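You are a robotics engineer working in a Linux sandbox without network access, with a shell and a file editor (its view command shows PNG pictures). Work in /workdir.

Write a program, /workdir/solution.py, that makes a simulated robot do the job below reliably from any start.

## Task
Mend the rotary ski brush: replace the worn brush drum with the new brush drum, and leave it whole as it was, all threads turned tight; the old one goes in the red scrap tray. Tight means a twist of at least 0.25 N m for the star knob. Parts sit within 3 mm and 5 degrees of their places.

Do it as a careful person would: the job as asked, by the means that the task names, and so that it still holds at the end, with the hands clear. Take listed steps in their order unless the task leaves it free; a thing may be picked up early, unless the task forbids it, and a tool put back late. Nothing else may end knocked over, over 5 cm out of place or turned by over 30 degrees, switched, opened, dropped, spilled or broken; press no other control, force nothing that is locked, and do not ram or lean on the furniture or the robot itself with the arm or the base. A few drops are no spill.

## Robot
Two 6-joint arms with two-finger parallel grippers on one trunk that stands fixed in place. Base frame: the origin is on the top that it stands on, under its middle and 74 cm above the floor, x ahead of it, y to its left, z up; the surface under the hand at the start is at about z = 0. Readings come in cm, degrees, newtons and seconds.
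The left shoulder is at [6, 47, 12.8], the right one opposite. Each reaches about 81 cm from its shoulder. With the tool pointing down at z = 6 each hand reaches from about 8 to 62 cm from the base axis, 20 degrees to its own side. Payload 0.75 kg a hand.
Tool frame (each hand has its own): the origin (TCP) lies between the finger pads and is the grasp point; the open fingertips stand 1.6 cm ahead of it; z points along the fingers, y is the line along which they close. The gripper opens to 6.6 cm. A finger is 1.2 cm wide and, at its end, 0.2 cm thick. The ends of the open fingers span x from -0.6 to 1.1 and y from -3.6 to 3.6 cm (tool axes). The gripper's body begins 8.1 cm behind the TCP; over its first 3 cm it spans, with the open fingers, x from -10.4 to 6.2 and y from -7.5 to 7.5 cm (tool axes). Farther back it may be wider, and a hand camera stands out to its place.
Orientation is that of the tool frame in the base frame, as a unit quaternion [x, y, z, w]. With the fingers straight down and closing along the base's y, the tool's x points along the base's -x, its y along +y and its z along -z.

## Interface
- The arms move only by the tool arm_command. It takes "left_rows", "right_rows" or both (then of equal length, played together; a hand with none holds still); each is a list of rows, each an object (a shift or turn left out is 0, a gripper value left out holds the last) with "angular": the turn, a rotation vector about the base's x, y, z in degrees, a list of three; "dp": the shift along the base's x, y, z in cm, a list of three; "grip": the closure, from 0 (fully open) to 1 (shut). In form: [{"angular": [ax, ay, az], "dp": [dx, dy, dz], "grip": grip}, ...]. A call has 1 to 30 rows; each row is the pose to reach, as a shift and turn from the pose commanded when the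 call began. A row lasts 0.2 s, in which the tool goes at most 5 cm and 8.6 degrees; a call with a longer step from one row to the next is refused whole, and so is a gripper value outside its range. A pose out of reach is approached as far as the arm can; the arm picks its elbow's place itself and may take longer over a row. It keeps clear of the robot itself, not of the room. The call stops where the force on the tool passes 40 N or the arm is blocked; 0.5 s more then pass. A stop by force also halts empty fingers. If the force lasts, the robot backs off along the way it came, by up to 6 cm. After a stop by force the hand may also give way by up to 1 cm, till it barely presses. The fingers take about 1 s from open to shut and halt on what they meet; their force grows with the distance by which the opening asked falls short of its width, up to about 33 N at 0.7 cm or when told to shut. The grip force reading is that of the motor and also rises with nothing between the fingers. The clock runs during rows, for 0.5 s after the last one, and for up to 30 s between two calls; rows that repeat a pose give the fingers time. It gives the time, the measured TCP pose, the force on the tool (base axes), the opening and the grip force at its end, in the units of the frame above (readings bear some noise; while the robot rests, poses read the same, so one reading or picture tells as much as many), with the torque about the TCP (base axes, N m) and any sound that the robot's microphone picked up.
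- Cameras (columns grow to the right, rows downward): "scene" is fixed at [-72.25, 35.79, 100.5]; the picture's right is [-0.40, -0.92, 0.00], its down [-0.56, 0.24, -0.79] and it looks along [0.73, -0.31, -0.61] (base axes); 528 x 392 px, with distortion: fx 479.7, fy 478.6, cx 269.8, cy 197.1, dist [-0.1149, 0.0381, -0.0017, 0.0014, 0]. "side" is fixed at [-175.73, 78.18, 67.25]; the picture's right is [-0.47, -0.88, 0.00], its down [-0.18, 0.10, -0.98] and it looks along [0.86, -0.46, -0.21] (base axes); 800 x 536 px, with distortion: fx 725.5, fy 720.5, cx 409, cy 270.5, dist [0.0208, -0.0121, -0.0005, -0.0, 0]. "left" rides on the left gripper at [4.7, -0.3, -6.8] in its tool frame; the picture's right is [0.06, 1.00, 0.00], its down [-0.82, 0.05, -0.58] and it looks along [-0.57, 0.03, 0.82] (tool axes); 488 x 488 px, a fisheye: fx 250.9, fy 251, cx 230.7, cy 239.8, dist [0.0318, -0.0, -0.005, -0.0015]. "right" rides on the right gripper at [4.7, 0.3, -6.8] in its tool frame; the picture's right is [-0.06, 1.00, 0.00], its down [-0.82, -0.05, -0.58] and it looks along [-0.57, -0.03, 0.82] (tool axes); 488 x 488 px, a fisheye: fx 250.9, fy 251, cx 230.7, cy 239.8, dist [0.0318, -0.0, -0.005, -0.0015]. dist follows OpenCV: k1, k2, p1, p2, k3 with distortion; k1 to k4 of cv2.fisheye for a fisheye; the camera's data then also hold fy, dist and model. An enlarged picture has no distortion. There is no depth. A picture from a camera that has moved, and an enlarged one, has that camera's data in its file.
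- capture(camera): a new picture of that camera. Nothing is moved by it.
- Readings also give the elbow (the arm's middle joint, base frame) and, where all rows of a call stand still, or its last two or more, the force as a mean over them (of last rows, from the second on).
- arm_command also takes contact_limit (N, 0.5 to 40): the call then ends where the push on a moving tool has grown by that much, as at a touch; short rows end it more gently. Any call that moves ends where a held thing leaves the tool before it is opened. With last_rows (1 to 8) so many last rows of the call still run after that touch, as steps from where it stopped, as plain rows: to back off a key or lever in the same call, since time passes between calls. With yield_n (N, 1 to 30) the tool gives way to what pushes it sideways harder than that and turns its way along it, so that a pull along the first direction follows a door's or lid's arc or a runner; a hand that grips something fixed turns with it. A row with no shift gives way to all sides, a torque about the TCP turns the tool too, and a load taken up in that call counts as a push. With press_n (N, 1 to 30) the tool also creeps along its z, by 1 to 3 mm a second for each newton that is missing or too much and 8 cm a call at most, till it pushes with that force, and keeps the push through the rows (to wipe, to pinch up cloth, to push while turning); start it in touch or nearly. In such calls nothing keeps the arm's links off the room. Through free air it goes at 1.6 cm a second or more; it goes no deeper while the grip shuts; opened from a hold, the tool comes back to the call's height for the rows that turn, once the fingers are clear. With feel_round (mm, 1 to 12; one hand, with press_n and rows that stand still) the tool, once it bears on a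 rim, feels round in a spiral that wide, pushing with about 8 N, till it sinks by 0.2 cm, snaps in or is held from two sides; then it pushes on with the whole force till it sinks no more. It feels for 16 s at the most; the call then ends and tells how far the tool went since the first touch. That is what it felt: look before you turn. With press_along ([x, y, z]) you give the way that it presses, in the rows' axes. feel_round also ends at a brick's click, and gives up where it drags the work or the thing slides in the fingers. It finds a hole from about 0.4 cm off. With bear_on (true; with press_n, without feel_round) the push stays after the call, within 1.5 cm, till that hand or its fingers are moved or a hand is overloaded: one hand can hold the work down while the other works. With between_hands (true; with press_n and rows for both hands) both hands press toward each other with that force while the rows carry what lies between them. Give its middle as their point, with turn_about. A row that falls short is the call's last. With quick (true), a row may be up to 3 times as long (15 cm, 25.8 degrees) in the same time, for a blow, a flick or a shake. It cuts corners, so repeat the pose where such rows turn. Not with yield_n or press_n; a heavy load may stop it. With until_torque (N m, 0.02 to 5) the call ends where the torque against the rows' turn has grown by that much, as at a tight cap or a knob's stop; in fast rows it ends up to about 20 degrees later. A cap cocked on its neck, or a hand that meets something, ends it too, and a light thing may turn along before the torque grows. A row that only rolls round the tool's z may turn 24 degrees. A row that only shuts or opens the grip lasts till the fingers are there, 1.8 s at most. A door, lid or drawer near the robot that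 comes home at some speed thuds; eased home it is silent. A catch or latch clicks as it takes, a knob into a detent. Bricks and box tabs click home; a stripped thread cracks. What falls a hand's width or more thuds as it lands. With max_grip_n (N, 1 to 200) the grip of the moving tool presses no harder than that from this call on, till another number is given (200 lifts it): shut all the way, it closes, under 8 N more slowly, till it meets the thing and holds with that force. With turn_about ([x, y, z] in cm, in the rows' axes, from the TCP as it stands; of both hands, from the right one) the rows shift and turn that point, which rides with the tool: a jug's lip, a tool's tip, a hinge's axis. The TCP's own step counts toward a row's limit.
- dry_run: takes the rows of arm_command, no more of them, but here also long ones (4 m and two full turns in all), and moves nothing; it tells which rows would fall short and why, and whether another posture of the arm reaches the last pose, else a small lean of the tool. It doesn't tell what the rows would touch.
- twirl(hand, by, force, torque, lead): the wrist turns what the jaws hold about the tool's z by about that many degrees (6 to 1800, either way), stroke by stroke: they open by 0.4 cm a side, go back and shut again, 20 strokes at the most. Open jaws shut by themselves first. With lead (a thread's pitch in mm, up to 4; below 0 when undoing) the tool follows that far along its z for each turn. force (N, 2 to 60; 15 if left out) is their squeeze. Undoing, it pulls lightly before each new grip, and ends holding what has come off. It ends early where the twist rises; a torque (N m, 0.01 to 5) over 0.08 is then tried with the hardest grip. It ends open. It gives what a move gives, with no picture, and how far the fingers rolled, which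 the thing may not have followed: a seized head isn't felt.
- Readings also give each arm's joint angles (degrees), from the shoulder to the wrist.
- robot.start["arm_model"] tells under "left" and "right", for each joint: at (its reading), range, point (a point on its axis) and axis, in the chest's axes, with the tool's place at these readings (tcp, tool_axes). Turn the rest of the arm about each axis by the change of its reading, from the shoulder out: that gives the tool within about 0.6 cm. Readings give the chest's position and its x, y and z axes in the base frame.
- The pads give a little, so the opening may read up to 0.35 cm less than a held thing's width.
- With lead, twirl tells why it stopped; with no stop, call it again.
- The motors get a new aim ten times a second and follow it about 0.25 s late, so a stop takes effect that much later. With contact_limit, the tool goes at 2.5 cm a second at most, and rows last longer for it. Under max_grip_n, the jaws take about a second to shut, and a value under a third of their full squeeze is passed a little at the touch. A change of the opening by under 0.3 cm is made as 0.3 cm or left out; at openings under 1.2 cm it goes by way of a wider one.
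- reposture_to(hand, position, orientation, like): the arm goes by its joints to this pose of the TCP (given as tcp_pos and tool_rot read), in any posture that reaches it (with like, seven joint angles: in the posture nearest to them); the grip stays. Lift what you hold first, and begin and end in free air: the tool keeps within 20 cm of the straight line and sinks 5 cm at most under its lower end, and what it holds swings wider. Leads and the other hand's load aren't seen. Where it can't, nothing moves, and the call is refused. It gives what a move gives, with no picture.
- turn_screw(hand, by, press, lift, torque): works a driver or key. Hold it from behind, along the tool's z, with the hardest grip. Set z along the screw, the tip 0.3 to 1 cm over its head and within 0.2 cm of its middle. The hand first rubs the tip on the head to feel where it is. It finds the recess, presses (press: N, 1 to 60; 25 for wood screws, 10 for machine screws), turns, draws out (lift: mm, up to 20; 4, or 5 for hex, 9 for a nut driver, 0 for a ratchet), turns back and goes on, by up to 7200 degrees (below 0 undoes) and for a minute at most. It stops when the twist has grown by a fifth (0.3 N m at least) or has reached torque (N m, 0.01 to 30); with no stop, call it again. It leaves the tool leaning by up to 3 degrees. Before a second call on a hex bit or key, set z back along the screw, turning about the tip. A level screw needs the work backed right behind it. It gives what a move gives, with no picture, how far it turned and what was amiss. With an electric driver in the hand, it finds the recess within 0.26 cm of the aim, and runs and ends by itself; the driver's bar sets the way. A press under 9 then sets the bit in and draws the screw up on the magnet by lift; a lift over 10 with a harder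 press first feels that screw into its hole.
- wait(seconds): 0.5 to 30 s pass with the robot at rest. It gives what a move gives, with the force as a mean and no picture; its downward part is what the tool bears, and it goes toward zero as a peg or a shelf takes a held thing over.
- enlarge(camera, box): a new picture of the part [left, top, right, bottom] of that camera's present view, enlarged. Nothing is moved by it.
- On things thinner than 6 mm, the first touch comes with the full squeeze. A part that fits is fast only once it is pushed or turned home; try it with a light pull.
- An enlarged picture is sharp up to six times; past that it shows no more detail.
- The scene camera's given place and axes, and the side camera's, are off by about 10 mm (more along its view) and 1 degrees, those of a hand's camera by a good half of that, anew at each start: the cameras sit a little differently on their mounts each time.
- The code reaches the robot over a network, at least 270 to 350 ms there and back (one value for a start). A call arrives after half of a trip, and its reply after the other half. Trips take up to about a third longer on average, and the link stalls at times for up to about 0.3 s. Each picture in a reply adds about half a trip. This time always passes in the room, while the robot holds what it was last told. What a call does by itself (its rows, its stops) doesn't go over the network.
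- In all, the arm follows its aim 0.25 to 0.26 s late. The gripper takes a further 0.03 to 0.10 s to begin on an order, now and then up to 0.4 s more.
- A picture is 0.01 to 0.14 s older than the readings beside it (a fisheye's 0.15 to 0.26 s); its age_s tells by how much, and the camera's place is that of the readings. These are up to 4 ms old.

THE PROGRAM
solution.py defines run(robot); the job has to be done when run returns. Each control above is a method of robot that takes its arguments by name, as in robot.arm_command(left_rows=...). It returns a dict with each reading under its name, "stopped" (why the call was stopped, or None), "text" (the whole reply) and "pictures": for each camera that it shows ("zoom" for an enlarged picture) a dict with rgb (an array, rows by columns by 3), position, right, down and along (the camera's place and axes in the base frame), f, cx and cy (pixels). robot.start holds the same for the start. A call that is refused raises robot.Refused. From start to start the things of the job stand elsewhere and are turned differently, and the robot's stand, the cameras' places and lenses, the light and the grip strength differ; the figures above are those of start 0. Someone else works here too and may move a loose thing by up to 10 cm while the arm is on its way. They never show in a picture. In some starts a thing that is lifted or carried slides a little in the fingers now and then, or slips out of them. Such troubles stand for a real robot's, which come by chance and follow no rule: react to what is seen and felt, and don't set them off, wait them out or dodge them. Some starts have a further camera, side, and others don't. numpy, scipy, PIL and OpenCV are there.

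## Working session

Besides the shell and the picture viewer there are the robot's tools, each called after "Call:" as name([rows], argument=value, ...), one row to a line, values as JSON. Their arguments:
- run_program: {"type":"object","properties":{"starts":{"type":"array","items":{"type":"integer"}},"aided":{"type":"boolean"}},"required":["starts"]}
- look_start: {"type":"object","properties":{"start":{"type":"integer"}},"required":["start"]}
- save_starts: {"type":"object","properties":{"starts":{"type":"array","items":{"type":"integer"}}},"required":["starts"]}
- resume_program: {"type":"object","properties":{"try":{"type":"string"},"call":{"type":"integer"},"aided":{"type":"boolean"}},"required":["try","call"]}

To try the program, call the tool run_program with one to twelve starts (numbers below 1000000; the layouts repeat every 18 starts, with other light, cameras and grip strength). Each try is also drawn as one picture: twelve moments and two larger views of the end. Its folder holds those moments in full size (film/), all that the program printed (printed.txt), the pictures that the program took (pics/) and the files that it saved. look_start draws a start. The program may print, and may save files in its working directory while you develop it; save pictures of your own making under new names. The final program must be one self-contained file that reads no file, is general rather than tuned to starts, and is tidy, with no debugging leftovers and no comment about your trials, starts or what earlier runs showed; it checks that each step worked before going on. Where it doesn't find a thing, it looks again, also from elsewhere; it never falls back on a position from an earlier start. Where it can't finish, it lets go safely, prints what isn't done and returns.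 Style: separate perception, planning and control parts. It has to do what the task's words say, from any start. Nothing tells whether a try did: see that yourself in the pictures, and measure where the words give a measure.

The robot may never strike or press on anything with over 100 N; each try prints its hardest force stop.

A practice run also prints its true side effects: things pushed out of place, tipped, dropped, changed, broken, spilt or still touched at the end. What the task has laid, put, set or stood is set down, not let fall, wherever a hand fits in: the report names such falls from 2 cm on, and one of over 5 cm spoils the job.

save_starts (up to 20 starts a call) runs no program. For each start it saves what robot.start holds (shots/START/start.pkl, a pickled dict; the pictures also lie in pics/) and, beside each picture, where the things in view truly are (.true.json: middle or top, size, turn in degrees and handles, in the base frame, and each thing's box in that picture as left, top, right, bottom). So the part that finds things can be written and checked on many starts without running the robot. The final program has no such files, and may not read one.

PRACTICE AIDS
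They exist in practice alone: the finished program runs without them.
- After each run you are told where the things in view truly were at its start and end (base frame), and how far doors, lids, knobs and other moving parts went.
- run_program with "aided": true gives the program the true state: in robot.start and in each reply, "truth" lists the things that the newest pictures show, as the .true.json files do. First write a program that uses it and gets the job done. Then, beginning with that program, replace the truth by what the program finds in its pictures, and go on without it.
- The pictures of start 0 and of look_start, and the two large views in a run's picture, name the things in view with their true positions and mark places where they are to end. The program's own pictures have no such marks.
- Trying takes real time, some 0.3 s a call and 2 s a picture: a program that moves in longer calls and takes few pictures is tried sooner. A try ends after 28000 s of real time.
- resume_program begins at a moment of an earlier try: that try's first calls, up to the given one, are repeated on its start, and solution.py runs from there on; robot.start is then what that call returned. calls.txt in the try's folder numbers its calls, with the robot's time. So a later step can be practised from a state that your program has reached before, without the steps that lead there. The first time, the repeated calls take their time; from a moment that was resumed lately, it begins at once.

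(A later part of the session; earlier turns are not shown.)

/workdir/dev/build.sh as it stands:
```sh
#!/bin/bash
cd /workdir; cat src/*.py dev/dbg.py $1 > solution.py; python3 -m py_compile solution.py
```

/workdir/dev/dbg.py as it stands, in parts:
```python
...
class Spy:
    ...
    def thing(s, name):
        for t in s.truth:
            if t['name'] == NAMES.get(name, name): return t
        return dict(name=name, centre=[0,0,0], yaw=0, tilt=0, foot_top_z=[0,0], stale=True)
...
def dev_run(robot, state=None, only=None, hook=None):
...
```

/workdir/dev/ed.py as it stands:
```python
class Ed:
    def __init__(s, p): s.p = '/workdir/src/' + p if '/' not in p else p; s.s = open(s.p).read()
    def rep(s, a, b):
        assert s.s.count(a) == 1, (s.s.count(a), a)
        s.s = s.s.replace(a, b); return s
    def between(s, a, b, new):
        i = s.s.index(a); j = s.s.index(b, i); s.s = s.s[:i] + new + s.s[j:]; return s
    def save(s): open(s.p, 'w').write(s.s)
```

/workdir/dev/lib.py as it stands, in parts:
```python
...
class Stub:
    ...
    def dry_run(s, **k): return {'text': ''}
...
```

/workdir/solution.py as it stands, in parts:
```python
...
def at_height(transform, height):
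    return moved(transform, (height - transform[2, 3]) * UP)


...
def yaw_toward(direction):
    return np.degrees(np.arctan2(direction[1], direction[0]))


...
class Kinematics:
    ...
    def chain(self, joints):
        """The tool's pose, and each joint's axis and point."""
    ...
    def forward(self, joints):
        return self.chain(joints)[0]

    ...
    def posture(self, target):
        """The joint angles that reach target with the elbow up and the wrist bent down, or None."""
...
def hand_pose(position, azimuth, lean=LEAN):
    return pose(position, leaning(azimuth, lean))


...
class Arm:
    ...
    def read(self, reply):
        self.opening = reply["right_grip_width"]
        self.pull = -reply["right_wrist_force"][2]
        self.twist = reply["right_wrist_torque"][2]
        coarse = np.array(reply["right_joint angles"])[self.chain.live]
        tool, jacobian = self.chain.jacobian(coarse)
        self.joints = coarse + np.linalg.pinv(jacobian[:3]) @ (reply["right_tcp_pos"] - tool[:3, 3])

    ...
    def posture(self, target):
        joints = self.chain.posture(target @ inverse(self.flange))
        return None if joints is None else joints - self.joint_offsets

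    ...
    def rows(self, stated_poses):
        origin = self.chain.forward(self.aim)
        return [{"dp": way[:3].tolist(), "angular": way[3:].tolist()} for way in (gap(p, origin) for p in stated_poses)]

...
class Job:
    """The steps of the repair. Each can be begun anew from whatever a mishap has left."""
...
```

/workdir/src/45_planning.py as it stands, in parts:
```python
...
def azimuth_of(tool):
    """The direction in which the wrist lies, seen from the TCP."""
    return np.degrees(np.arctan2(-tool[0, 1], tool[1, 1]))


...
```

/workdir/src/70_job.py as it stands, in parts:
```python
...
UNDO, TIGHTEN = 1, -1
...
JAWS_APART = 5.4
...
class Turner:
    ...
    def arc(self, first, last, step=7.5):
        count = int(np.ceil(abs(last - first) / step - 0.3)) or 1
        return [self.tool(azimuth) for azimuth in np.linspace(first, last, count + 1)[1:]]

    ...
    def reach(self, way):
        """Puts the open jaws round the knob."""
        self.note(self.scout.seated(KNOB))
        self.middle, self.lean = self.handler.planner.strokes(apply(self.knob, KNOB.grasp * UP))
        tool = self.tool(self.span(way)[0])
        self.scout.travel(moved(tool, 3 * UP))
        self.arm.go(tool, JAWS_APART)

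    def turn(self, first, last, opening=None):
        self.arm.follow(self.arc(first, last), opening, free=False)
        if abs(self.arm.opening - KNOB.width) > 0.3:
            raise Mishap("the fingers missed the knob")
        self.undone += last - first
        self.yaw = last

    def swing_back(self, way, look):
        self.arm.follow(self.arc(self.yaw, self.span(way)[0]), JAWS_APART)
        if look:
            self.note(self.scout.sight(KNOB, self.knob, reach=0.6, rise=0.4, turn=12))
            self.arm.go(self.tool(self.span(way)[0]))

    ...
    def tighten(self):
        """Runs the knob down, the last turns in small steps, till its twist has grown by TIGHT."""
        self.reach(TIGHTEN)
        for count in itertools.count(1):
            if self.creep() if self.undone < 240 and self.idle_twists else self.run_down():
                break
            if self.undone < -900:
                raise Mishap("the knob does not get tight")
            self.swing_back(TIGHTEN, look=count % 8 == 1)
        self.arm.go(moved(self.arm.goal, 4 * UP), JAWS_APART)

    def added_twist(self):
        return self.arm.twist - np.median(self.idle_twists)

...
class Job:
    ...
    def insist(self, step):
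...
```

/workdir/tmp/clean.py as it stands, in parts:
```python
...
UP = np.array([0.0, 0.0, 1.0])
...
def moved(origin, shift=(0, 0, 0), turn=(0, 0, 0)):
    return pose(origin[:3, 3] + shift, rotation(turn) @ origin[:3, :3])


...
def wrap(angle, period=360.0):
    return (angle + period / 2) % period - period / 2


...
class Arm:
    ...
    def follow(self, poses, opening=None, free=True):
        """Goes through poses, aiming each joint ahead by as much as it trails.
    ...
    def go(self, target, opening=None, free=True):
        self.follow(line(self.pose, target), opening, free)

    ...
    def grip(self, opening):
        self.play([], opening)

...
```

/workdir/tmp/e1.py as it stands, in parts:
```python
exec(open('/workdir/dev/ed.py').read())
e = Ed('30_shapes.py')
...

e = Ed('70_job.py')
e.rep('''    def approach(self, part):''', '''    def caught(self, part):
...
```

Call:
run_program(starts=[173,174,175,176,177,178,179,180,181,182,183,184], aided=false)

```text
start 173: the program ran to its end; ended at 939 s after 480 calls; force stops 0; side effects: none; picture: runs/050_start173/film.png
truly, at the start (base frame, cm): new brush drum middle [40.0, -30.8, 3.5], turned 134.0 degrees; clamp disc middle [3.5, -16.3, 10.4], turned -45.0 degrees; dust guard middle [4.4, -15.4, 7.8], turned -45.0 degrees; star knob middle [3.5, -16.3, 13.5], turned -45.0 degrees; worn brush drum middle [3.5, -16.3, 6.3], turned -45.0 degrees; scrap top [21.9, -27.8, 0.4], turned 92.0 degrees; red scrap tray middle [21.9, -27.8, 1.5], turned 92.0 degrees; leaflet middle [50.4, -10.2, 13.3], turned -43.0 degrees
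truly, at the end (base frame, cm): new brush drum middle [3.6, -16.2, 6.3], turned -166.0 degrees; clamp disc middle [3.6, -16.2, 10.4], turned -1.0 degrees; dust guard middle [4.5, -15.4, 7.8], turned -46.0 degrees; star knob middle [3.7, -16.3, 13.5], turned -18.0 degrees; worn brush drum middle [21.8, -27.2, 3.9], turned -75.0 degrees; scrap top [21.9, -27.8, 0.4], turned 92.0 degrees; red scrap tray middle [21.9, -27.8, 1.5], turned 92.0 degrees; leaflet middle [50.4, -10.2, 13.3], turned -43.0 degrees
The brush is mended.

start 174: the program ran to its end; ended at 991 s after 535 calls; force stops 0; side effects: none; picture: runs/050_start174/film.png
truly, at the start (base frame, cm): new brush drum middle [28.7, -13.3, 3.5], turned 94.0 degrees; clamp disc middle [10.6, -16.3, 10.4], turned -45.0 degrees; dust guard middle [11.5, -15.4, 7.8], turned -45.0 degrees; star knob middle [10.6, -16.3, 13.5], turned -45.0 degrees; worn brush drum middle [10.6, -16.3, 6.3], turned -45.0 degrees; scrap top [33.2, -28.0, 0.4], turned -155.0 degrees; red scrap tray middle [33.2, -28.0, 1.5], turned -155.0 degrees; brush stand middle [10.6, -16.3, 6.6], turned -45.0 degrees; leaflet middle [48.9, 0.4, 13.3], turned -47.0 degrees
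truly, at the end (base frame, cm): new brush drum middle [10.6, -16.3, 6.3], turned -164.0 degrees; clamp disc middle [10.6, -16.3, 10.4], turned -51.0 degrees; dust guard middle [11.4, -15.4, 7.8], turned -44.0 degrees; star knob middle [10.6, -16.3, 13.5], turned -66.0 degrees; worn brush drum middle [33.3, -27.8, 3.9], turned -76.0 degrees; scrap top [33.3, -28.0, 0.4], turned -156.0 degrees; red scrap tray middle [33.3, -28.0, 1.5], turned -156.0 degrees
Trouble: the new drum slipped out of the fingers
The brush is mended.

start 175: the program ran to its end; ended at 922 s after 475 calls; force stops 0; side effects: none; picture: runs/050_start175/film.png
truly, at the start (base frame, cm): new brush drum middle [48.0, -27.9, 3.5], turned 111.0 degrees; clamp disc middle [10.6, -16.3, 10.4], turned -45.0 degrees; dust guard middle [11.5, -15.4, 7.8], turned -45.0 degrees; star knob middle [10.6, -16.3, 13.5], turned -45.0 degrees; worn brush drum middle [10.6, -16.3, 6.3], turned -45.0 degrees; scrap top [23.4, -30.3, 0.4], turned -27.0 degrees; red scrap tray middle [23.4, -30.3, 1.5], turned -27.0 degrees; brush stand middle [10.6, -16.3, 6.6], turned -45.0 degrees
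truly, at the end (base frame, cm): new brush drum middle [10.6, -16.2, 6.3], turned -165.0 degrees; clamp disc middle [10.7, -16.2, 10.4], turned -54.0 degrees; dust guard middle [11.5, -15.5, 7.8], turned -45.0 degrees; star knob middle [10.6, -16.3, 13.5], turned -12.0 degrees; worn brush drum middle [23.4, -30.6, 3.9], turned -134.0 degrees; scrap top [23.4, -30.2, 0.4], turned -27.0 degrees; red scrap tray middle [23.4, -30.2, 1.5], turned -27.0 degrees
The brush is mended.

start 176: the program ran to its end; ended at 932 s after 505 calls; force stops 0; side effects: none; picture: runs/050_start176/film.png
truly, at the start (base frame, cm): new brush drum middle [21.9, -6.1, 3.5], turned 61.0 degrees; clamp disc middle [10.6, -16.3, 10.4], turned -45.0 degrees; dust guard middle [11.5, -15.4, 7.8], turned -45.0 degrees; star knob middle [10.6, -16.3, 13.5], turned -45.0 degrees; worn brush drum middle [10.6, -16.3, 6.3], turned -45.0 degrees; scrap top [25.4, -32.7, 0.4], turned 122.0 degrees; red scrap tray middle [25.4, -32.7, 1.5], turned 122.0 degrees
truly, at the end (base frame, cm): new brush drum middle [10.9, -16.3, 6.3], turned 73.0 degrees; clamp disc middle [10.8, -16.3, 10.4], turned -50.0 degrees; dust guard middle [11.8, -15.5, 7.8], turned -47.0 degrees; star knob middle [10.9, -16.3, 13.5], turned -16.0 degrees; worn brush drum middle [25.3, -32.7, 3.9], turned -64.0 degrees; scrap top [25.4, -32.7, 0.4], turned 122.0 degrees; red scrap tray middle [25.4, -32.7, 1.5], turned 122.0 degrees; leaflet middle [57.7, -8.8, 13.3], turned -47.0 degrees
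Trouble: the worn drum slipped out of the fingers
The brush is mended.

start 177: the program ran to its end; ended at 910 s after 480 calls; force stops 0; side effects: none; picture: runs/050_start177/film.png
truly, at the start (base frame, cm): new brush drum middle [33.0, -26.3, 3.5], turned -31.0 degrees; clamp disc middle [7.1, -12.7, 10.4], turned -45.0 degrees; dust guard middle [7.9, -11.9, 7.8], turned -45.0 degrees; star knob middle [7.1, -12.7, 13.5], turned -45.0 degrees; worn brush drum middle [7.1, -12.7, 6.3], turned -45.0 degrees; scrap top [20.5, -33.1, 0.4], turned -32.0 degrees; red scrap tray middle [20.5, -33.1, 1.5], turned -32.0 degrees; brush stand middle [7.1, -12.7, 6.6], turned -45.0 degrees; leaflet middle [39.1, 2.8, 13.3], turned -34.0 degrees
truly, at the end (base frame, cm): new brush drum middle [7.1, -12.7, 6.3], turned 75.0 degrees; clamp disc middle [7.1, -12.7, 10.4], turned -55.0 degrees; dust guard middle [8.0, -11.8, 7.8], turned -45.0 degrees; star knob middle [7.1, -12.7, 13.5], turned -14.0 degrees; worn brush drum middle [20.5, -33.3, 3.9], turned -83.0 degrees; scrap top [20.5, -33.1, 0.4], turned -32.0 degrees; red scrap tray middle [20.5, -33.1, 1.5], turned -32.0 degrees
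The brush is mended.

start 178: the program ran to its end; ended at 942 s after 478 calls; force stops 0; side effects: none; picture: runs/050_start178/film.png
truly, at the start (base frame, cm): new brush drum middle [6.1, -32.8, 3.5], turned -57.0 degrees; clamp disc middle [7.1, -12.7, 10.4], turned -45.0 degrees; dust guard middle [7.9, -11.9, 7.8], turned -45.0 degrees; star knob middle [7.1, -12.7, 13.5], turned -45.0 degrees; worn brush drum middle [7.1, -12.7, 6.3], turned -45.0 degrees; scrap top [26.9, -20.1, 0.4], turned -141.0 degrees; red scrap tray middle [26.9, -20.1, 1.5], turned -141.0 degrees
truly, at the end (base frame, cm): new brush drum middle [7.0, -12.7, 6.3], turned -105.0 degrees; clamp disc middle [7.1, -12.8, 10.4], turned -54.0 degrees; dust guard middle [7.9, -11.9, 7.8], turned -45.0 degrees; star knob middle [7.1, -12.7, 13.5], turned -16.0 degrees; worn brush drum middle [27.0, -19.8, 3.9], turned -65.0 degrees; scrap top [26.9, -20.0, 0.4], turned -141.0 degrees; red scrap tray middle [26.9, -20.0, 1.5], turned -141.0 degrees
The brush is mended.

start 179: the program ran to its end; ended at 931 s after 482 calls; force stops 0; side effects: none; picture: runs/050_start179/film.png
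truly, at the start (base frame, cm): new brush drum middle [27.2, -15.3, 3.5], turned 5.0 degrees; clamp disc middle [10.6, -16.3, 10.4], turned -45.0 degrees; dust guard middle [11.5, -15.4, 7.8], turned -45.0 degrees; star knob middle [10.6, -16.3, 13.5], turned -45.0 degrees; worn brush drum middle [10.6, -16.3, 6.3], turned -45.0 degrees; scrap top [27.0, -37.8, 0.4], turned 24.0 degrees; red scrap tray middle [27.0, -37.8, 1.5], turned 24.0 degrees
truly, at the end (base frame, cm): new brush drum middle [10.6, -16.4, 6.3], turned 76.0 degrees; clamp disc middle [10.5, -16.3, 10.4], turned -35.0 degrees; dust guard middle [11.4, -15.5, 7.8], turned -44.0 degrees; star knob middle [10.6, -16.4, 13.5], turned -26.0 degrees; worn brush drum middle [27.1, -37.7, 3.9], turned -74.0 degrees; scrap top [27.0, -37.8, 0.4], turned 24.0 degrees; red scrap tray middle [27.0, -37.8, 1.5], turned 24.0 degrees
The brush is mended.

start 180: the program ran to its end; ended at 973 s after 507 calls; force stops 0; side effects: none; picture: runs/050_start180/film.png
truly, at the start (base frame, cm): new brush drum middle [12.2, 0.0, 3.5], turned -148.0 degrees; clamp disc middle [3.5, -16.3, 10.4], turned -45.0 degrees; dust guard middle [4.4, -15.4, 7.8], turned -45.0 degrees; star knob middle [3.5, -16.3, 13.5], turned -45.0 degrees; worn brush drum middle [3.5, -16.3, 6.3], turned -45.0 degrees; scrap top [31.1, -26.8, 0.4], turned 177.0 degrees; red scrap tray middle [31.1, -26.8, 1.5], turned 177.0 degrees; leaflet middle [45.2, -7.3, 13.3], turned -51.0 degrees
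truly, at the end (base frame, cm): new brush drum middle [3.6, -16.3, 6.3], turned -106.0 degrees; clamp disc middle [3.6, -16.3, 10.4], turned -40.0 degrees; dust guard middle [4.4, -15.4, 7.8], turned -46.0 degrees; star knob middle [3.5, -16.3, 13.5], turned -15.0 degrees; worn brush drum middle [31.4, -26.8, 3.9], turned -95.0 degrees; scrap top [31.1, -26.8, 0.4], turned 177.0 degrees; red scrap tray middle [31.1, -26.8, 1.5], turned 177.0 degrees; leaflet middle [45.2, -7.3, 13.3], turned -51.0 degrees
Trouble: the new drum slipped out of the fingers
The brush is mended.

start 181: the program ran to its end; ended at 992 s after 482 calls; force stops 0; side effects: none; picture: runs/050_start181/film.png
truly, at the start (base frame, cm): new brush drum middle [32.2, -25.2, 3.5], turned 38.0 degrees; clamp disc middle [7.1, -12.7, 10.4], turned -45.0 degrees; dust guard middle [7.9, -11.9, 7.8], turned -45.0 degrees; star knob middle [7.1, -12.7, 13.5], turned -45.0 degrees; worn brush drum middle [7.1, -12.7, 6.3], turned -45.0 degrees; scrap top [19.6, -33.8, 0.4], turned -115.0 degrees; red scrap tray middle [19.6, -33.8, 1.5], turned -115.0 degrees
truly, at the end (base frame, cm): new brush drum middle [7.1, -12.7, 6.3], turned 134.0 degrees; clamp disc middle [7.1, -12.6, 10.4], turned -54.0 degrees; dust guard middle [8.0, -11.9, 7.8], turned -45.0 degrees; star knob middle [7.1, -12.7, 13.5], turned -16.0 degrees; worn brush drum middle [19.7, -33.9, 3.9], turned -75.0 degrees; scrap top [19.6, -33.8, 0.4], turned -115.0 degrees; red scrap tray middle [19.6, -33.8, 1.5], turned -115.0 degrees
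The brush is mended.

start 182: the program ran to its end; ended at 947 s after 484 calls; force stops 0; side effects: none; picture: runs/050_start182/film.png
truly, at the start (base frame, cm): new brush drum middle [49.7, -30.4, 3.5], turned 180.0 degrees; clamp disc middle [10.6, -16.3, 10.4], turned -45.0 degrees; dust guard middle [11.5, -15.4, 7.8], turned -45.0 degrees; star knob middle [10.6, -16.3, 13.5], turned -45.0 degrees; worn brush drum middle [10.6, -16.3, 6.3], turned -45.0 degrees; scrap top [34.3, -25.2, 0.4], turned 67.0 degrees; red scrap tray middle [34.3, -25.2, 1.5], turned 67.0 degrees; brush stand middle [10.6, -16.3, 6.6], turned -45.0 degrees; leaflet middle [56.9, -8.5, 13.3], turned -54.0 degrees
truly, at the end (base frame, cm): new brush drum middle [10.6, -16.2, 6.3], turned -46.0 degrees; clamp disc middle [10.6, -16.3, 10.4], turned -46.0 degrees; dust guard middle [11.5, -15.5, 7.8], turned -44.0 degrees; star knob middle [10.6, -16.3, 13.5], turned -65.0 degrees; worn brush drum middle [34.3, -25.5, 3.9], turned -95.0 degrees; scrap top [34.3, -25.2, 0.4], turned 67.0 degrees; red scrap tray middle [34.3, -25.2, 1.5], turned 67.0 degrees; leaflet middle [56.9, -8.5, 13.3], turned -54.0 degrees
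The brush is mended.

start 183: the program ran to its end; ended at 1059 s after 611 calls; force stops 0; side effects: none; picture: runs/050_start183/film.png
truly, at the start (base frame, cm): new brush drum middle [16.2, -36.3, 3.5], turned 112.0 degrees; clamp disc middle [3.5, -16.3, 10.4], turned -45.0 degrees; dust guard middle [4.4, -15.4, 7.8], turned -45.0 degrees; star knob middle [3.5, -16.3, 13.5], turned -45.0 degrees; worn brush drum middle [3.5, -16.3, 6.3], turned -45.0 degrees; scrap top [24.4, -24.6, 0.4], turned 66.0 degrees; red scrap tray middle [24.4, -24.6, 1.5], turned 66.0 degrees; brush stand middle [3.5, -16.3, 6.6], turned -45.0 degrees
truly, at the end (base frame, cm): new brush drum middle [3.5, -16.4, 6.3], turned 76.0 degrees; clamp disc middle [3.4, -16.4, 10.4], turned -56.0 degrees; dust guard middle [4.4, -15.6, 7.8], turned -44.0 degrees; star knob middle [3.5, -16.4, 13.5], turned -16.0 degrees; worn brush drum middle [24.6, -24.8, 3.9], turned -64.0 degrees; scrap top [24.4, -24.6, 0.4], turned 66.0 degrees; red scrap tray middle [24.4, -24.6, 1.5], turned 66.0 degrees; leaflet middle [41.3, -4.0, 13.3], turned -38.0 degrees
Trouble: the dust guard is askew
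Trouble: the dust guard is askew
The brush is mended.

start 184: the program ran to its end; ended at 911 s after 480 calls; force stops 0; side effects: none; picture: runs/050_start184/film.png
truly, at the start (base frame, cm): new brush drum middle [17.5, -20.1, 3.5], turned 9.0 degrees; clamp disc middle [3.5, -16.3, 10.4], turned -45.0 degrees; dust guard middle [4.4, -15.4, 7.8], turned -45.0 degrees; star knob middle [3.5, -16.3, 13.5], turned -45.0 degrees; worn brush drum middle [3.5, -16.3, 6.3], turned -45.0 degrees; scrap top [52.3, -27.9, 0.4], turned 60.0 degrees; red scrap tray middle [52.3, -27.9, 1.5], turned 60.0 degrees; leaflet middle [32.8, 7.0, 13.3], turned -36.0 degrees
truly, at the end (base frame, cm): new brush drum middle [3.6, -16.2, 6.3], turned 16.0 degrees; clamp disc middle [3.5, -16.2, 10.4], turned -65.0 degrees; dust guard middle [4.4, -15.4, 7.8], turned -45.0 degrees; star knob middle [3.6, -16.3, 13.5], turned -17.0 degrees; worn brush drum middle [52.3, -27.9, 3.9], turned -134.0 degrees; scrap top [52.3, -27.9, 0.4], turned 60.0 degrees; red scrap tray middle [52.3, -27.9, 1.5], turned 60.0 degrees; leaflet middle [32.8, 7.0, 13.3], turned -36.0 degrees
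The brush is mended.
```

```bash
cd /workdir; cat > dev/main_t.py <<'E'
def run(robot):
    holder = {}
    def probe(tag):
        job, spy = holder['job'], holder['spy']; t, arm = job.turner, job.arm
        t.reach(UNDO); a = t.middle - 10 + wrap(t.yaw - t.middle + 10, 60)
        arm.follow(t.arc(azimuth_of(arm.goal), a), JAWS_APART); arm.grip(0); out = []; y0 = spy.thing('star knob')['yaw']
        for k in range(13):
            t.turn(a, a + 3); a += 3; out.append(f"{arm.twist:.2f}/{wrap(spy.thing('star knob')['yaw'] - y0):.0f}")
        print(tag, ' '.join(out), 'stand', spy.thing('stand')['yaw']); arm.go(moved(arm.goal, 4 * UP), JAWS_APART)
    def hook(job, spy):
        holder.update(job=job, spy=spy); bearings, tighten, creep = job.scout.get_bearings, job.turner.tighten, job.turner.creep
        steps = job.steps()
        job.insist(bearings); probe('factory')
        for name, step in steps[1:9]: job.insist(step)
        print('added', round(job.turner.added_twist(), 2), 'idle', np.round(job.turner.idle_twists[-3:], 2)); probe('mine   '); raise SystemError
    dev_run(robot, hook=hook)
E
dev/build.sh dev/main_t.py
```

```text
(no output)
```

Call:
run_program(starts=[167,173,177], aided=true)

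```text
start 167: the program ran to its end; ended at 1003 s after 519 calls; force stops 0; side effects: none; picture: runs/051_start167/film.png
truly, at the start (base frame, cm): new brush drum middle [25.4, -36.1, 3.5], turned 178.0 degrees; clamp disc middle [10.6, -16.3, 10.4], turned -45.0 degrees; dust guard middle [11.5, -15.4, 7.8], turned -45.0 degrees; star knob middle [10.6, -16.3, 13.5], turned -45.0 degrees; worn brush drum middle [10.6, -16.3, 6.3], turned -45.0 degrees; scrap top [32.5, -18.4, 0.4], turned 20.0 degrees; red scrap tray middle [32.5, -18.4, 1.5], turned 20.0 degrees
truly, at the end (base frame, cm): new brush drum middle [10.6, -16.2, 6.3], turned -105.0 degrees; clamp disc middle [10.6, -16.2, 10.4], turned -45.0 degrees; dust guard middle [11.4, -15.4, 7.8], turned -43.0 degrees; star knob middle [10.6, -16.3, 13.5], turned -26.0 degrees; worn brush drum middle [32.5, -18.5, 3.9], turned -75.0 degrees; scrap top [32.5, -18.4, 0.4], turned 20.0 degrees; brush stand middle [10.6, -16.3, 6.6], turned -45.0 degrees; red scrap tray middle [32.5, -18.4, 1.5], turned 20.0 degrees
factory -0.31/3 -0.25/6 -0.30/9 -0.21/12 -0.25/14 -0.25/17 -0.20/20 -0.25/23 -0.17/26 -0.20/29 -0.20/32 -0.20/36 -0.19/38 stand -45.0
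added -0.2 idle [0.19 0.16 0.18]
mine    -0.53/1 -0.48/5 -0.43/7 -0.38/10 -0.34/13 -0.33/16 -0.27/19 -0.26/22 -0.27/25 -0.23/28 -0.18/31 -0.23/34 -0.20/37 stand -45.0
CRASH SystemError()

start 173: the program ran to its end; ended at 1032 s after 516 calls; force stops 0; side effects: none; picture: runs/051_start173/film.png
truly, at the start (base frame, cm): new brush drum middle [40.0, -30.8, 3.5], turned 134.0 degrees; clamp disc middle [3.5, -16.3, 10.4], turned -45.0 degrees; dust guard middle [4.4, -15.4, 7.8], turned -45.0 degrees; star knob middle [3.5, -16.3, 13.5], turned -45.0 degrees; worn brush drum middle [3.5, -16.3, 6.3], turned -45.0 degrees; scrap top [21.9, -27.8, 0.4], turned 92.0 degrees; red scrap tray middle [21.9, -27.8, 1.5], turned 92.0 degrees; leaflet middle [50.4, -10.2, 13.3], turned -43.0 degrees
truly, at the end (base frame, cm): new brush drum middle [3.5, -16.3, 6.3], turned -164.0 degrees; clamp disc middle [3.5, -16.3, 10.4], turned -51.0 degrees; dust guard middle [4.4, -15.4, 7.8], turned -45.0 degrees; star knob middle [3.5, -16.3, 13.5], turned 24.0 degrees; worn brush drum middle [21.9, -27.6, 3.9], turned -75.0 degrees; scrap top [21.9, -27.8, 0.4], turned 92.0 degrees; brush stand middle [3.5, -16.3, 6.6], turned -45.0 degrees; red scrap tray middle [21.9, -27.8, 1.5], turned 92.0 degrees
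factory -0.31/3 -0.28/6 -0.21/9 -0.27/12 -0.27/15 -0.20/18 -0.22/21 -0.25/24 -0.22/27 -0.20/30 -0.22/33 -0.22/36 -0.16/39 stand -45.0
added -0.15 idle [0.17 0.19 0.15]
mine    -0.55/2 -0.50/4 -0.45/7 -0.41/11 -0.33/14 -0.32/17 -0.31/20 -0.27/23 -0.27/26 -0.23/29 -0.24/32 -0.22/35 -0.22/38 stand -45.0
CRASH SystemError()

start 177: the program ran to its end; ended at 972 s after 518 calls; force stops 0; side effects: none; picture: runs/051_start177/film.png
truly, at the start (base frame, cm): new brush drum middle [33.0, -26.3, 3.5], turned -31.0 degrees; clamp disc middle [7.1, -12.7, 10.4], turned -45.0 degrees; dust guard middle [7.9, -11.9, 7.8], turned -45.0 degrees; star knob middle [7.1, -12.7, 13.5], turned -45.0 degrees; worn brush drum middle [7.1, -12.7, 6.3], turned -45.0 degrees; scrap top [20.5, -33.1, 0.4], turned -32.0 degrees; red scrap tray middle [20.5, -33.1, 1.5], turned -32.0 degrees; brush stand middle [7.1, -12.7, 6.6], turned -45.0 degrees; leaflet middle [39.1, 2.8, 13.3], turned -34.0 degrees
truly, at the end (base frame, cm): new brush drum middle [7.1, -12.7, 6.3], turned 75.0 degrees; clamp disc middle [7.1, -12.6, 10.4], turned -54.0 degrees; dust guard middle [8.0, -11.9, 7.8], turned -45.0 degrees; star knob middle [7.1, -12.7, 13.5], turned 22.0 degrees; worn brush drum middle [20.6, -33.2, 3.9], turned -83.0 degrees; scrap top [20.5, -33.1, 0.4], turned -32.0 degrees; brush stand middle [7.1, -12.7, 6.6], turned -45.0 degrees; red scrap tray middle [20.5, -33.1, 1.5], turned -32.0 degrees; leaflet middle [39.1, 2.8, 13.3], turned -34.0 degrees
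factory -0.26/3 -0.25/5 -0.23/8 -0.22/12 -0.23/14 -0.23/17 -0.22/21 -0.19/24 -0.21/27 -0.20/30 -0.20/32 -0.18/35 -0.20/38 stand -45.0
added -0.22 idle [0.15 0.15 0.13]
mine    -0.45/3 -0.45/5 -0.40/8 -0.33/12 -0.33/15 -0.28/17 -0.29/21 -0.26/23 -0.20/27 -0.20/30 -0.23/33 -0.22/36 -0.17/39 stand -45.0
CRASH SystemError()
```

```bash
cd /workdir; python3 - <<'E'
exec(open('/workdir/dev/ed.py').read())
Ed('70_job.py').rep('''            self.swing_back(TIGHTEN, look=count % 8 == 1)
        self.arm.go(''', '''            self.swing_back(TIGHTEN, look=count % 8 == 1)
        print(f"The star knob is tight: it took a twist of {self.added_twist():.2f} N m.")
        self.arm.go(''').save()
E
cat src/*.py > solution.py; python3 dev/lint.py solution.py; python3 -c "import solution"
```

```text
undefined set()
unused {'run'}
unused attrs set()
```

Call:
run_program(starts=[1003,2014,3025,4036,5047,6058,7069,8080,9091,10102,11113,12124], aided=false)

```text
start 1003: the program ran to its end; ended at 1217 s after 577 calls; force stops 0; side effects: none; picture: runs/052_start1003/film.png
truly, at the start (base frame, cm): new brush drum middle [48.0, -27.9, 3.5], turned 111.0 degrees; clamp disc middle [10.6, -16.3, 10.4], turned -45.0 degrees; dust guard middle [11.5, -15.4, 7.8], turned -45.0 degrees; star knob middle [10.6, -16.3, 13.5], turned -45.0 degrees; worn brush drum middle [10.6, -16.3, 6.3], turned -45.0 degrees; scrap top [23.4, -30.3, 0.4], turned -27.0 degrees; red scrap tray middle [23.4, -30.3, 1.5], turned -27.0 degrees; brush stand middle [10.6, -16.3, 6.6], turned -45.0 degrees; leaflet middle [53.7, -2.5, 13.3], turned -46.0 degrees
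truly, at the end (base frame, cm): new brush drum middle [10.6, -16.2, 6.3], turned -165.0 degrees; clamp disc middle [10.6, -16.2, 10.4], turned -49.0 degrees; dust guard middle [11.4, -15.4, 7.8], turned -46.0 degrees; star knob middle [10.6, -16.2, 13.5], turned -11.0 degrees; worn brush drum middle [23.5, -30.6, 3.9], turned -133.0 degrees; scrap top [23.4, -30.2, 0.4], turned -27.0 degrees; red scrap tray middle [23.4, -30.2, 1.5], turned -27.0 degrees
Trouble: the dust guard slipped out of the fingers
Trouble: the stand is not seen where it was
The star knob is tight: it took a twist of 0.44 N m.
The brush is mended.

start 2014: the program ran to its end; ended at 655 s after 337 calls; force stops 0; side effects: none; picture: runs/052_start2014/film.png
truly, at the start (base frame, cm): new brush drum middle [6.1, -32.8, 3.5], turned -57.0 degrees; clamp disc middle [7.1, -12.7, 10.4], turned -45.0 degrees; dust guard middle [7.9, -11.9, 7.8], turned -45.0 degrees; star knob middle [7.1, -12.7, 13.5], turned -45.0 degrees; worn brush drum middle [7.1, -12.7, 6.3], turned -45.0 degrees; scrap top [26.9, -20.0, 0.4], turned -141.0 degrees; red scrap tray middle [26.9, -20.0, 1.5], turned -141.0 degrees
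truly, at the end (base frame, cm): new brush drum middle [7.1, -12.7, 6.3], turned -105.0 degrees; clamp disc middle [-9.1, -13.9, 0.6], turned 137.0 degrees; dust guard middle [38.0, -46.6, 4.6], turned -116.0 degrees; star knob middle [34.9, -34.0, 1.2], turned -121.0 degrees; worn brush drum middle [27.0, -20.3, 3.9], turned -67.0 degrees; scrap top [26.9, -20.0, 0.4], turned -141.0 degrees; red scrap tray middle [26.9, -20.0, 1.5], turned -141.0 degrees
Trouble: the clamp disc slipped out of the fingers
Trouble: the hand has no room to look
Trouble: the hand has no room to look
Trouble: the hand has no room to look
Trouble: the hand has no room to look
Trouble: the hand has no room to look
Trouble: the hand has no room to look
Trouble: the hand has no room to look
Trouble: the hand has no room to look
Trouble: the hand has no room to look
Trouble: the hand has no room to look
Trouble: the hand has no room to look
Trouble: the hand has no room to look
Trouble: the hand has no room to look
Trouble: the hand has no room to look
Trouble: the hand has no room to look
Trouble: the hand has no room to look
Not done: fit the clamp disc; fit the dust guard; tighten the star knob; check that the worn drum is in the tray

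start 3025: the program ran to its end; ended at 1094 s after 516 calls; force stops 0; side effects: none; picture: runs/052_start3025/film.png
truly, at the start (base frame, cm): new brush drum middle [32.2, -25.2, 3.5], turned 38.0 degrees; clamp disc middle [7.1, -12.7, 10.4], turned -45.0 degrees; dust guard middle [7.9, -11.9, 7.8], turned -45.0 degrees; star knob middle [7.1, -12.7, 13.5], turned -45.0 degrees; worn brush drum middle [7.1, -12.7, 6.3], turned -45.0 degrees; scrap top [19.6, -33.8, 0.4], turned -115.0 degrees; red scrap tray middle [19.6, -33.8, 1.5], turned -115.0 degrees
truly, at the end (base frame, cm): new brush drum middle [7.1, -12.7, 6.3], turned 135.0 degrees; clamp disc middle [7.0, -12.7, 10.4], turned -47.0 degrees; dust guard middle [7.9, -11.9, 7.8], turned -45.0 degrees; star knob middle [7.1, -12.7, 13.5], turned -19.0 degrees; worn brush drum middle [19.9, -34.0, 3.9], turned -66.0 degrees; scrap top [19.6, -33.8, 0.4], turned -115.0 degrees; red scrap tray middle [19.6, -33.8, 1.5], turned -115.0 degrees
Trouble: the stand is not seen where it was
The star knob is tight: it took a twist of 0.57 N m.
The brush is mended.

start 4036: the program ran to its end; ended at 963 s after 491 calls; force stops 0; side effects: none; picture: runs/052_start4036/film.png
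truly, at the start (base frame, cm): new brush drum middle [17.5, -20.1, 3.5], turned 9.0 degrees; clamp disc middle [3.5, -16.3, 10.4], turned -45.0 degrees; dust guard middle [4.4, -15.4, 7.8], turned -45.0 degrees; star knob middle [3.5, -16.3, 13.5], turned -45.0 degrees; worn brush drum middle [3.5, -16.3, 6.3], turned -45.0 degrees; scrap top [52.3, -27.9, 0.4], turned 60.0 degrees; red scrap tray middle [52.3, -27.9, 1.5], turned 60.0 degrees; leaflet middle [32.8, 7.0, 13.3], turned -36.0 degrees
truly, at the end (base frame, cm): new brush drum middle [4.2, -16.3, 6.3], turned 10.0 degrees; clamp disc middle [4.1, -16.3, 10.4], turned -52.0 degrees; dust guard middle [5.1, -15.6, 7.8], turned -50.0 degrees; star knob middle [4.2, -16.3, 13.5], turned -22.0 degrees; worn brush drum middle [52.4, -28.1, 3.9], turned -133.0 degrees; scrap top [52.3, -27.9, 0.4], turned 60.0 degrees; red scrap tray middle [52.3, -27.9, 1.5], turned 60.0 degrees; leaflet middle [32.8, 7.0, 13.3], turned -36.0 degrees
The star knob is tight: it took a twist of 0.51 N m.
The brush is mended.

start 5047: the program ran to its end; ended at 1015 s after 507 calls; force stops 0; side effects: none; picture: runs/052_start5047/film.png
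truly, at the start (base frame, cm): new brush drum middle [15.4, -35.8, 3.5], turned 41.0 degrees; clamp disc middle [10.6, -16.3, 10.4], turned -45.0 degrees; dust guard middle [11.5, -15.4, 7.8], turned -45.0 degrees; star knob middle [10.6, -16.3, 13.5], turned -45.0 degrees; worn brush drum middle [10.6, -16.3, 6.3], turned -45.0 degrees; scrap top [33.3, -10.6, 0.4], turned -18.0 degrees; red scrap tray middle [33.3, -10.6, 1.5], turned -18.0 degrees; brush stand middle [10.6, -16.3, 6.6], turned -45.0 degrees
truly, at the end (base frame, cm): new brush drum middle [10.6, -16.2, 6.3], turned 14.0 degrees; clamp disc middle [10.6, -16.2, 10.4], turned -63.0 degrees; dust guard middle [11.5, -15.5, 7.8], turned -45.0 degrees; star knob middle [10.6, -16.3, 13.5], turned -17.0 degrees; worn brush drum middle [33.1, -10.1, 3.9], turned -125.0 degrees; scrap top [33.3, -10.6, 0.4], turned -18.0 degrees; red scrap tray middle [33.3, -10.6, 1.5], turned -18.0 degrees
Trouble: the clamp disc slipped out of the fingers
The star knob is tight: it took a twist of 0.58 N m.
The brush is mended.

start 6058: the program ran to its end; ended at 1035 s after 546 calls; force stops 0; side effects: none; picture: runs/052_start6058/film.png
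truly, at the start (base frame, cm): new brush drum middle [54.5, -29.6, 3.5], turned 87.0 degrees; clamp disc middle [10.6, -16.3, 10.4], turned -45.0 degrees; dust guard middle [11.5, -15.4, 7.8], turned -45.0 degrees; star knob middle [10.6, -16.3, 13.5], turned -45.0 degrees; worn brush drum middle [10.6, -16.3, 6.3], turned -45.0 degrees; scrap top [29.5, -37.0, 0.4], turned -179.0 degrees; red scrap tray middle [29.5, -37.0, 1.5], turned -179.0 degrees; brush stand middle [10.6, -16.3, 6.6], turned -45.0 degrees
truly, at the end (base frame, cm): new brush drum middle [10.6, -16.2, 6.3], turned -165.0 degrees; clamp disc middle [10.6, -16.3, 10.4], turned -2.0 degrees; dust guard middle [11.4, -15.3, 7.8], turned -45.0 degrees; star knob middle [10.6, -16.3, 13.5], turned -15.0 degrees; worn brush drum middle [29.6, -37.2, 3.9], turned -105.0 degrees; scrap top [29.5, -37.0, 0.4], turned -179.0 degrees; red scrap tray middle [29.5, -37.0, 1.5], turned -179.0 degrees; leaflet middle [58.3, -7.8, 13.3], turned -48.0 degrees
Trouble: the clamp disc slipped out of the fingers
Trouble: the knob's thread did not catch
The star knob is tight: it took a twist of 0.51 N m.
The brush is mended.

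start 7069: the program ran to its end; ended at 932 s after 476 calls; force stops 0; side effects: none; picture: runs/052_start7069/film.png
truly, at the start (base frame, cm): new brush drum middle [48.0, -27.9, 3.5], turned 111.0 degrees; clamp disc middle [10.6, -16.3, 10.4], turned -45.0 degrees; dust guard middle [11.5, -15.4, 7.8], turned -45.0 degrees; star knob middle [10.6, -16.3, 13.5], turned -45.0 degrees; worn brush drum middle [10.6, -16.3, 6.3], turned -45.0 degrees; scrap top [23.4, -30.3, 0.4], turned -27.0 degrees; red scrap tray middle [23.4, -30.3, 1.5], turned -27.0 degrees; brush stand middle [10.6, -16.3, 6.6], turned -45.0 degrees; leaflet middle [53.7, -2.5, 13.3], turned -46.0 degrees
truly, at the end (base frame, cm): new brush drum middle [10.6, -16.2, 6.3], turned -166.0 degrees; clamp disc middle [10.5, -16.3, 10.4], turned -45.0 degrees; dust guard middle [11.4, -15.4, 7.8], turned -44.0 degrees; star knob middle [10.6, -16.3, 13.5], turned -12.0 degrees; worn brush drum middle [23.6, -30.5, 3.9], turned -135.0 degrees; scrap top [23.4, -30.2, 0.4], turned -27.0 degrees; red scrap tray middle [23.4, -30.2, 1.5], turned -27.0 degrees
The star knob is tight: it took a twist of 0.50 N m.
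The brush is mended.

start 8080: the program ran to its end; ended at 1010 s after 477 calls; force stops 0; side effects: none; picture: runs/052_start8080/film.png
truly, at the start (base frame, cm): new brush drum middle [6.1, -32.8, 3.5], turned -57.0 degrees; clamp disc middle [7.1, -12.7, 10.4], turned -45.0 degrees; dust guard middle [7.9, -11.9, 7.8], turned -45.0 degrees; star knob middle [7.1, -12.7, 13.5], turned -45.0 degrees; worn brush drum middle [7.1, -12.7, 6.3], turned -45.0 degrees; scrap top [26.9, -20.0, 0.4], turned -141.0 degrees; red scrap tray middle [26.9, -20.0, 1.5], turned -141.0 degrees
truly, at the end (base frame, cm): new brush drum middle [7.0, -12.7, 6.3], turned -105.0 degrees; clamp disc middle [7.1, -12.6, 10.4], turned -47.0 degrees; dust guard middle [7.9, -11.8, 7.8], turned -45.0 degrees; star knob middle [7.1, -12.7, 13.5], turned -17.0 degrees; worn brush drum middle [27.1, -20.0, 3.9], turned -65.0 degrees; scrap top [26.9, -20.0, 0.4], turned -141.0 degrees; red scrap tray middle [26.9, -20.0, 1.5], turned -141.0 degrees
The star knob is tight: it took a twist of 0.46 N m.
The brush is mended.

start 9091: the program ran to its end; ended at 999 s after 471 calls; force stops 0; side effects: none; picture: runs/052_start9091/film.png
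truly, at the start (base frame, cm): new brush drum middle [32.2, -25.2, 3.5], turned 38.0 degrees; clamp disc middle [7.1, -12.7, 10.4], turned -45.0 degrees; dust guard middle [7.9, -11.9, 7.8], turned -45.0 degrees; star knob middle [7.1, -12.7, 13.5], turned -45.0 degrees; worn brush drum middle [7.1, -12.7, 6.3], turned -45.0 degrees; scrap top [19.6, -33.8, 0.4], turned -115.0 degrees; red scrap tray middle [19.6, -33.8, 1.5], turned -115.0 degrees
truly, at the end (base frame, cm): new brush drum middle [6.9, -12.8, 6.3], turned 135.0 degrees; clamp disc middle [6.9, -12.8, 10.4], turned -45.0 degrees; dust guard middle [7.8, -11.9, 7.8], turned -44.0 degrees; star knob middle [7.0, -12.7, 13.5], turned -15.0 degrees; worn brush drum middle [19.6, -33.9, 3.9], turned -74.0 degrees; scrap top [19.6, -33.8, 0.4], turned -115.0 degrees; red scrap tray middle [19.6, -33.8, 1.5], turned -115.0 degrees
The star knob is tight: it took a twist of 0.48 N m.
The brush is mended.

start 10102: the program ran to its end; ended at 921 s after 479 calls; force stops 0; side effects: none; picture: runs/052_start10102/film.png
truly, at the start (base frame, cm): new brush drum middle [17.5, -20.1, 3.5], turned 9.0 degrees; clamp disc middle [3.5, -16.3, 10.4], turned -45.0 degrees; dust guard middle [4.4, -15.4, 7.8], turned -45.0 degrees; star knob middle [3.5, -16.3, 13.5], turned -45.0 degrees; worn brush drum middle [3.5, -16.3, 6.3], turned -45.0 degrees; scrap top [52.3, -27.9, 0.4], turned 60.0 degrees; red scrap tray middle [52.3, -27.9, 1.5], turned 60.0 degrees; leaflet middle [32.8, 7.0, 13.3], turned -36.0 degrees
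truly, at the end (base frame, cm): new brush drum middle [3.5, -16.2, 6.3], turned 15.0 degrees; clamp disc middle [3.5, -16.2, 10.4], turned -46.0 degrees; dust guard middle [4.3, -15.4, 7.8], turned -44.0 degrees; star knob middle [3.5, -16.3, 13.5], turned -17.0 degrees; worn brush drum middle [52.3, -28.0, 3.9], turned -65.0 degrees; scrap top [52.3, -27.9, 0.4], turned 60.0 degrees; red scrap tray middle [52.3, -27.9, 1.5], turned 60.0 degrees; leaflet middle [32.8, 7.0, 13.3], turned -36.0 degrees
The star knob is tight: it took a twist of 0.43 N m.
The brush is mended.

start 11113: the program ran to its end; ended at 953 s after 482 calls; force stops 0; side effects: none; picture: runs/052_start11113/film.png
truly, at the start (base frame, cm): new brush drum middle [15.4, -35.8, 3.5], turned 41.0 degrees; clamp disc middle [10.6, -16.3, 10.4], turned -45.0 degrees; dust guard middle [11.5, -15.4, 7.8], turned -45.0 degrees; star knob middle [10.6, -16.3, 13.5], turned -45.0 degrees; worn brush drum middle [10.6, -16.3, 6.3], turned -45.0 degrees; scrap top [33.3, -10.6, 0.4], turned -18.0 degrees
truly, at the end (base frame, cm): new brush drum middle [10.6, -16.2, 6.3], turned 15.0 degrees; clamp disc middle [10.6, -16.2, 10.4], turned -47.0 degrees; dust guard middle [11.4, -15.4, 7.8], turned -45.0 degrees; star knob middle [10.6, -16.3, 13.5], turned -74.0 degrees; worn brush drum middle [33.2, -10.3, 3.9], turned -125.0 degrees; scrap top [33.3, -10.6, 0.4], turned -18.0 degrees; red scrap tray middle [33.3, -10.6, 1.5], turned -18.0 degrees
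The star knob is tight: it took a twist of 0.51 N m.
The brush is mended.

start 12124: the program ran to its end; ended at 938 s after 474 calls; force stops 0; side effects: none; picture: runs/052_start12124/film.png
truly, at the start (base frame, cm): new brush drum middle [54.5, -29.7, 3.5], turned 87.0 degrees; clamp disc middle [10.6, -16.3, 10.4], turned -45.0 degrees; dust guard middle [11.5, -15.4, 7.8], turned -45.0 degrees; star knob middle [10.6, -16.3, 13.5], turned -45.0 degrees; worn brush drum middle [10.6, -16.3, 6.3], turned -45.0 degrees; scrap top [29.5, -37.1, 0.4], turned -179.0 degrees; red scrap tray middle [29.5, -37.1, 1.5], turned -179.0 degrees; brush stand middle [10.6, -16.3, 6.6], turned -45.0 degrees; leaflet middle [58.3, -7.8, 13.3], turned -48.0 degrees
truly, at the end (base frame, cm): new brush drum middle [10.6, -16.2, 6.3], turned -165.0 degrees; clamp disc middle [10.6, -16.2, 10.4], turned -46.0 degrees; dust guard middle [11.4, -15.4, 7.8], turned -44.0 degrees; star knob middle [10.6, -16.3, 13.5], turned -12.0 degrees; worn brush drum middle [29.4, -37.3, 3.9], turned -105.0 degrees; scrap top [29.5, -37.0, 0.4], turned -179.0 degrees; red scrap tray middle [29.5, -37.0, 1.5], turned -179.0 degrees; leaflet middle [58.3, -7.8, 13.3], turned -48.0 degrees
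The star knob is tight: it took a twist of 0.50 N m.
The brush is mended.
```

```bash
cd /workdir; cp solution.py old/solution_2242.py; cat > dev/main_e.py <<'E'
def run(robot):
    job = Job(robot); arm = job.arm; print(arm.chain.range.tolist())
    for target, side, lean_, z in [((-9, -14), -60, 42, 3), ((-9, -14), -140, 42, 3), ((-9, -14), 0, 0, 3), ((-9, -14), -100, 42, 20), ((-9, -14), -150, 20, 20), ((-9,-25), -90, 30, 3), ((0,-27), -150, 20, 3)]:
        out = yaw_toward(np.r_[target, 0] - arm.shoulder); tool = hand_pose((*target, z), out + side, lean_); j = arm.posture(tool)
        if j is None: print(target, side, 'none'); continue
        high = arm.posture(at_height(tool, 22)); way = [*np.linspace(arm.joints, high, 12)[1:], j]
        r = robot.dry_run(right_rows=arm.rows(arm.chain.forward(q) for q in way))
        print(target, side, lean_, z, j.round(0), np.array(way)[:, 0].round(0)[-6:], r['text'][:260])
E
dev/build.sh dev/main_e.py
```

```text
(no output)
```

Call:
run_program(starts=[2014], aided=true)

```text
start 2014: the program ran to its end; ended at 2 s after 7 calls; force stops 0; side effects: none; picture: runs/053_start2014/film.png
truly, at the start (base frame, cm): new brush drum middle [6.1, -32.8, 3.5], turned -57.0 degrees; clamp disc middle [7.1, -12.7, 10.4], turned -45.0 degrees; dust guard middle [7.9, -11.9, 7.8], turned -45.0 degrees; star knob middle [7.1, -12.7, 13.5], turned -45.0 degrees; worn brush drum middle [7.1, -12.7, 6.3], turned -45.0 degrees; scrap top [26.9, -20.0, 0.4], turned -141.0 degrees; red scrap tray middle [26.9, -20.0, 1.5], turned -141.0 degrees
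truly, at the end (base frame, cm): new brush drum middle [6.1, -32.8, 3.5], turned -57.0 degrees; clamp disc middle [7.1, -12.7, 10.4], turned -45.0 degrees; dust guard middle [7.9, -11.9, 7.8], turned -45.0 degrees; star knob middle [7.1, -12.7, 13.5], turned -45.0 degrees; worn brush drum middle [7.1, -12.7, 6.3], turned -45.0 degrees; scrap top [26.9, -20.0, 0.4], turned -141.0 degrees; red scrap tray middle [26.9, -20.0, 1.5], turned -141.0 degrees
[[-175.0, 175.0], [-104.0, 70.0], [2.0, 178.0], [-175.0, 175.0], [-105.0, 126.0], [-175.0, 175.0]]
(-9, -14) -60 42 3 [99. 30. 96. 28. 87. 35.] [69. 77. 84. 92. 99. 99.] right hand would fall short: row 9, 10, 11, 12 (row 9: the arm would meet the robot's body; short by 5.1 cm and 6.0 degrees; no clear posture reaches the last pose from here)
(-9, -14) -140 42 3 [ 96.   7. 137.  74.  36.  59.] [67. 74. 82. 89. 96. 96.] right hand would fall short: row 9, 10, 11, 12 (row 9: the arm would meet the robot's body; short by 3.4 cm and 4.0 degrees; no clear posture reaches the last pose from here)
(-9, -14) 0 0 3 [114.  12. 114.   0.  53.  -0.] [ 79.  88.  97. 106. 114. 114.] right hand would fall short: row 7, 8, 9, 10, 11, 12 (row 7: the arm would meet the robot's body; short by 1.2 cm and 2.0 degrees; no clear posture reaches the last pose from here)
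(-9, -14) -100 42 20 [ 93.   3. 102.  41.  86.  72.] [65. 72. 79. 86. 93. 93.] right hand would fall short: row 9, 10, 11, 12 (row 9: the arm would meet the robot's body; short by 1.7 cm and 2.0 degrees; no clear posture reaches the last pose from here)
(-9, -14) -150 20 20 [108. -10. 108.  13.  65. 140.] [ 75.  83.  91. 100. 108. 108.] right hand would fall short: row 8, 9, 10, 11, 12 (row 8: the arm would meet the robot's body; short by 3.8 cm and 3.0 degrees; no clear posture reaches the last pose from here)
(-9, -25) -90 30 3 [104.   4. 133.  33.  59.  48.] [ 72.  80.  88.  96. 104. 104.] right hand would fall short: row 8, 9, 10, 11, 12 (row 8: the arm would meet the robot's body; short by 1.8 cm and 2.0 degrees; no clear posture reaches the last pose from here)
(0, -27) -150 20 3 [ 94. -23. 157.  25.  33. 117.] [66. 73. 80. 87. 94. 94.] right hand would fall short: row 9, 10, 11, 12 (row 9: the arm would meet the robot's body; short by 1.4 cm and 2.0 degrees; no clear posture reaches the last pose from here; it does with the tool turned by [0.0, 29.0, 7.0] degrees about the base axes)
```

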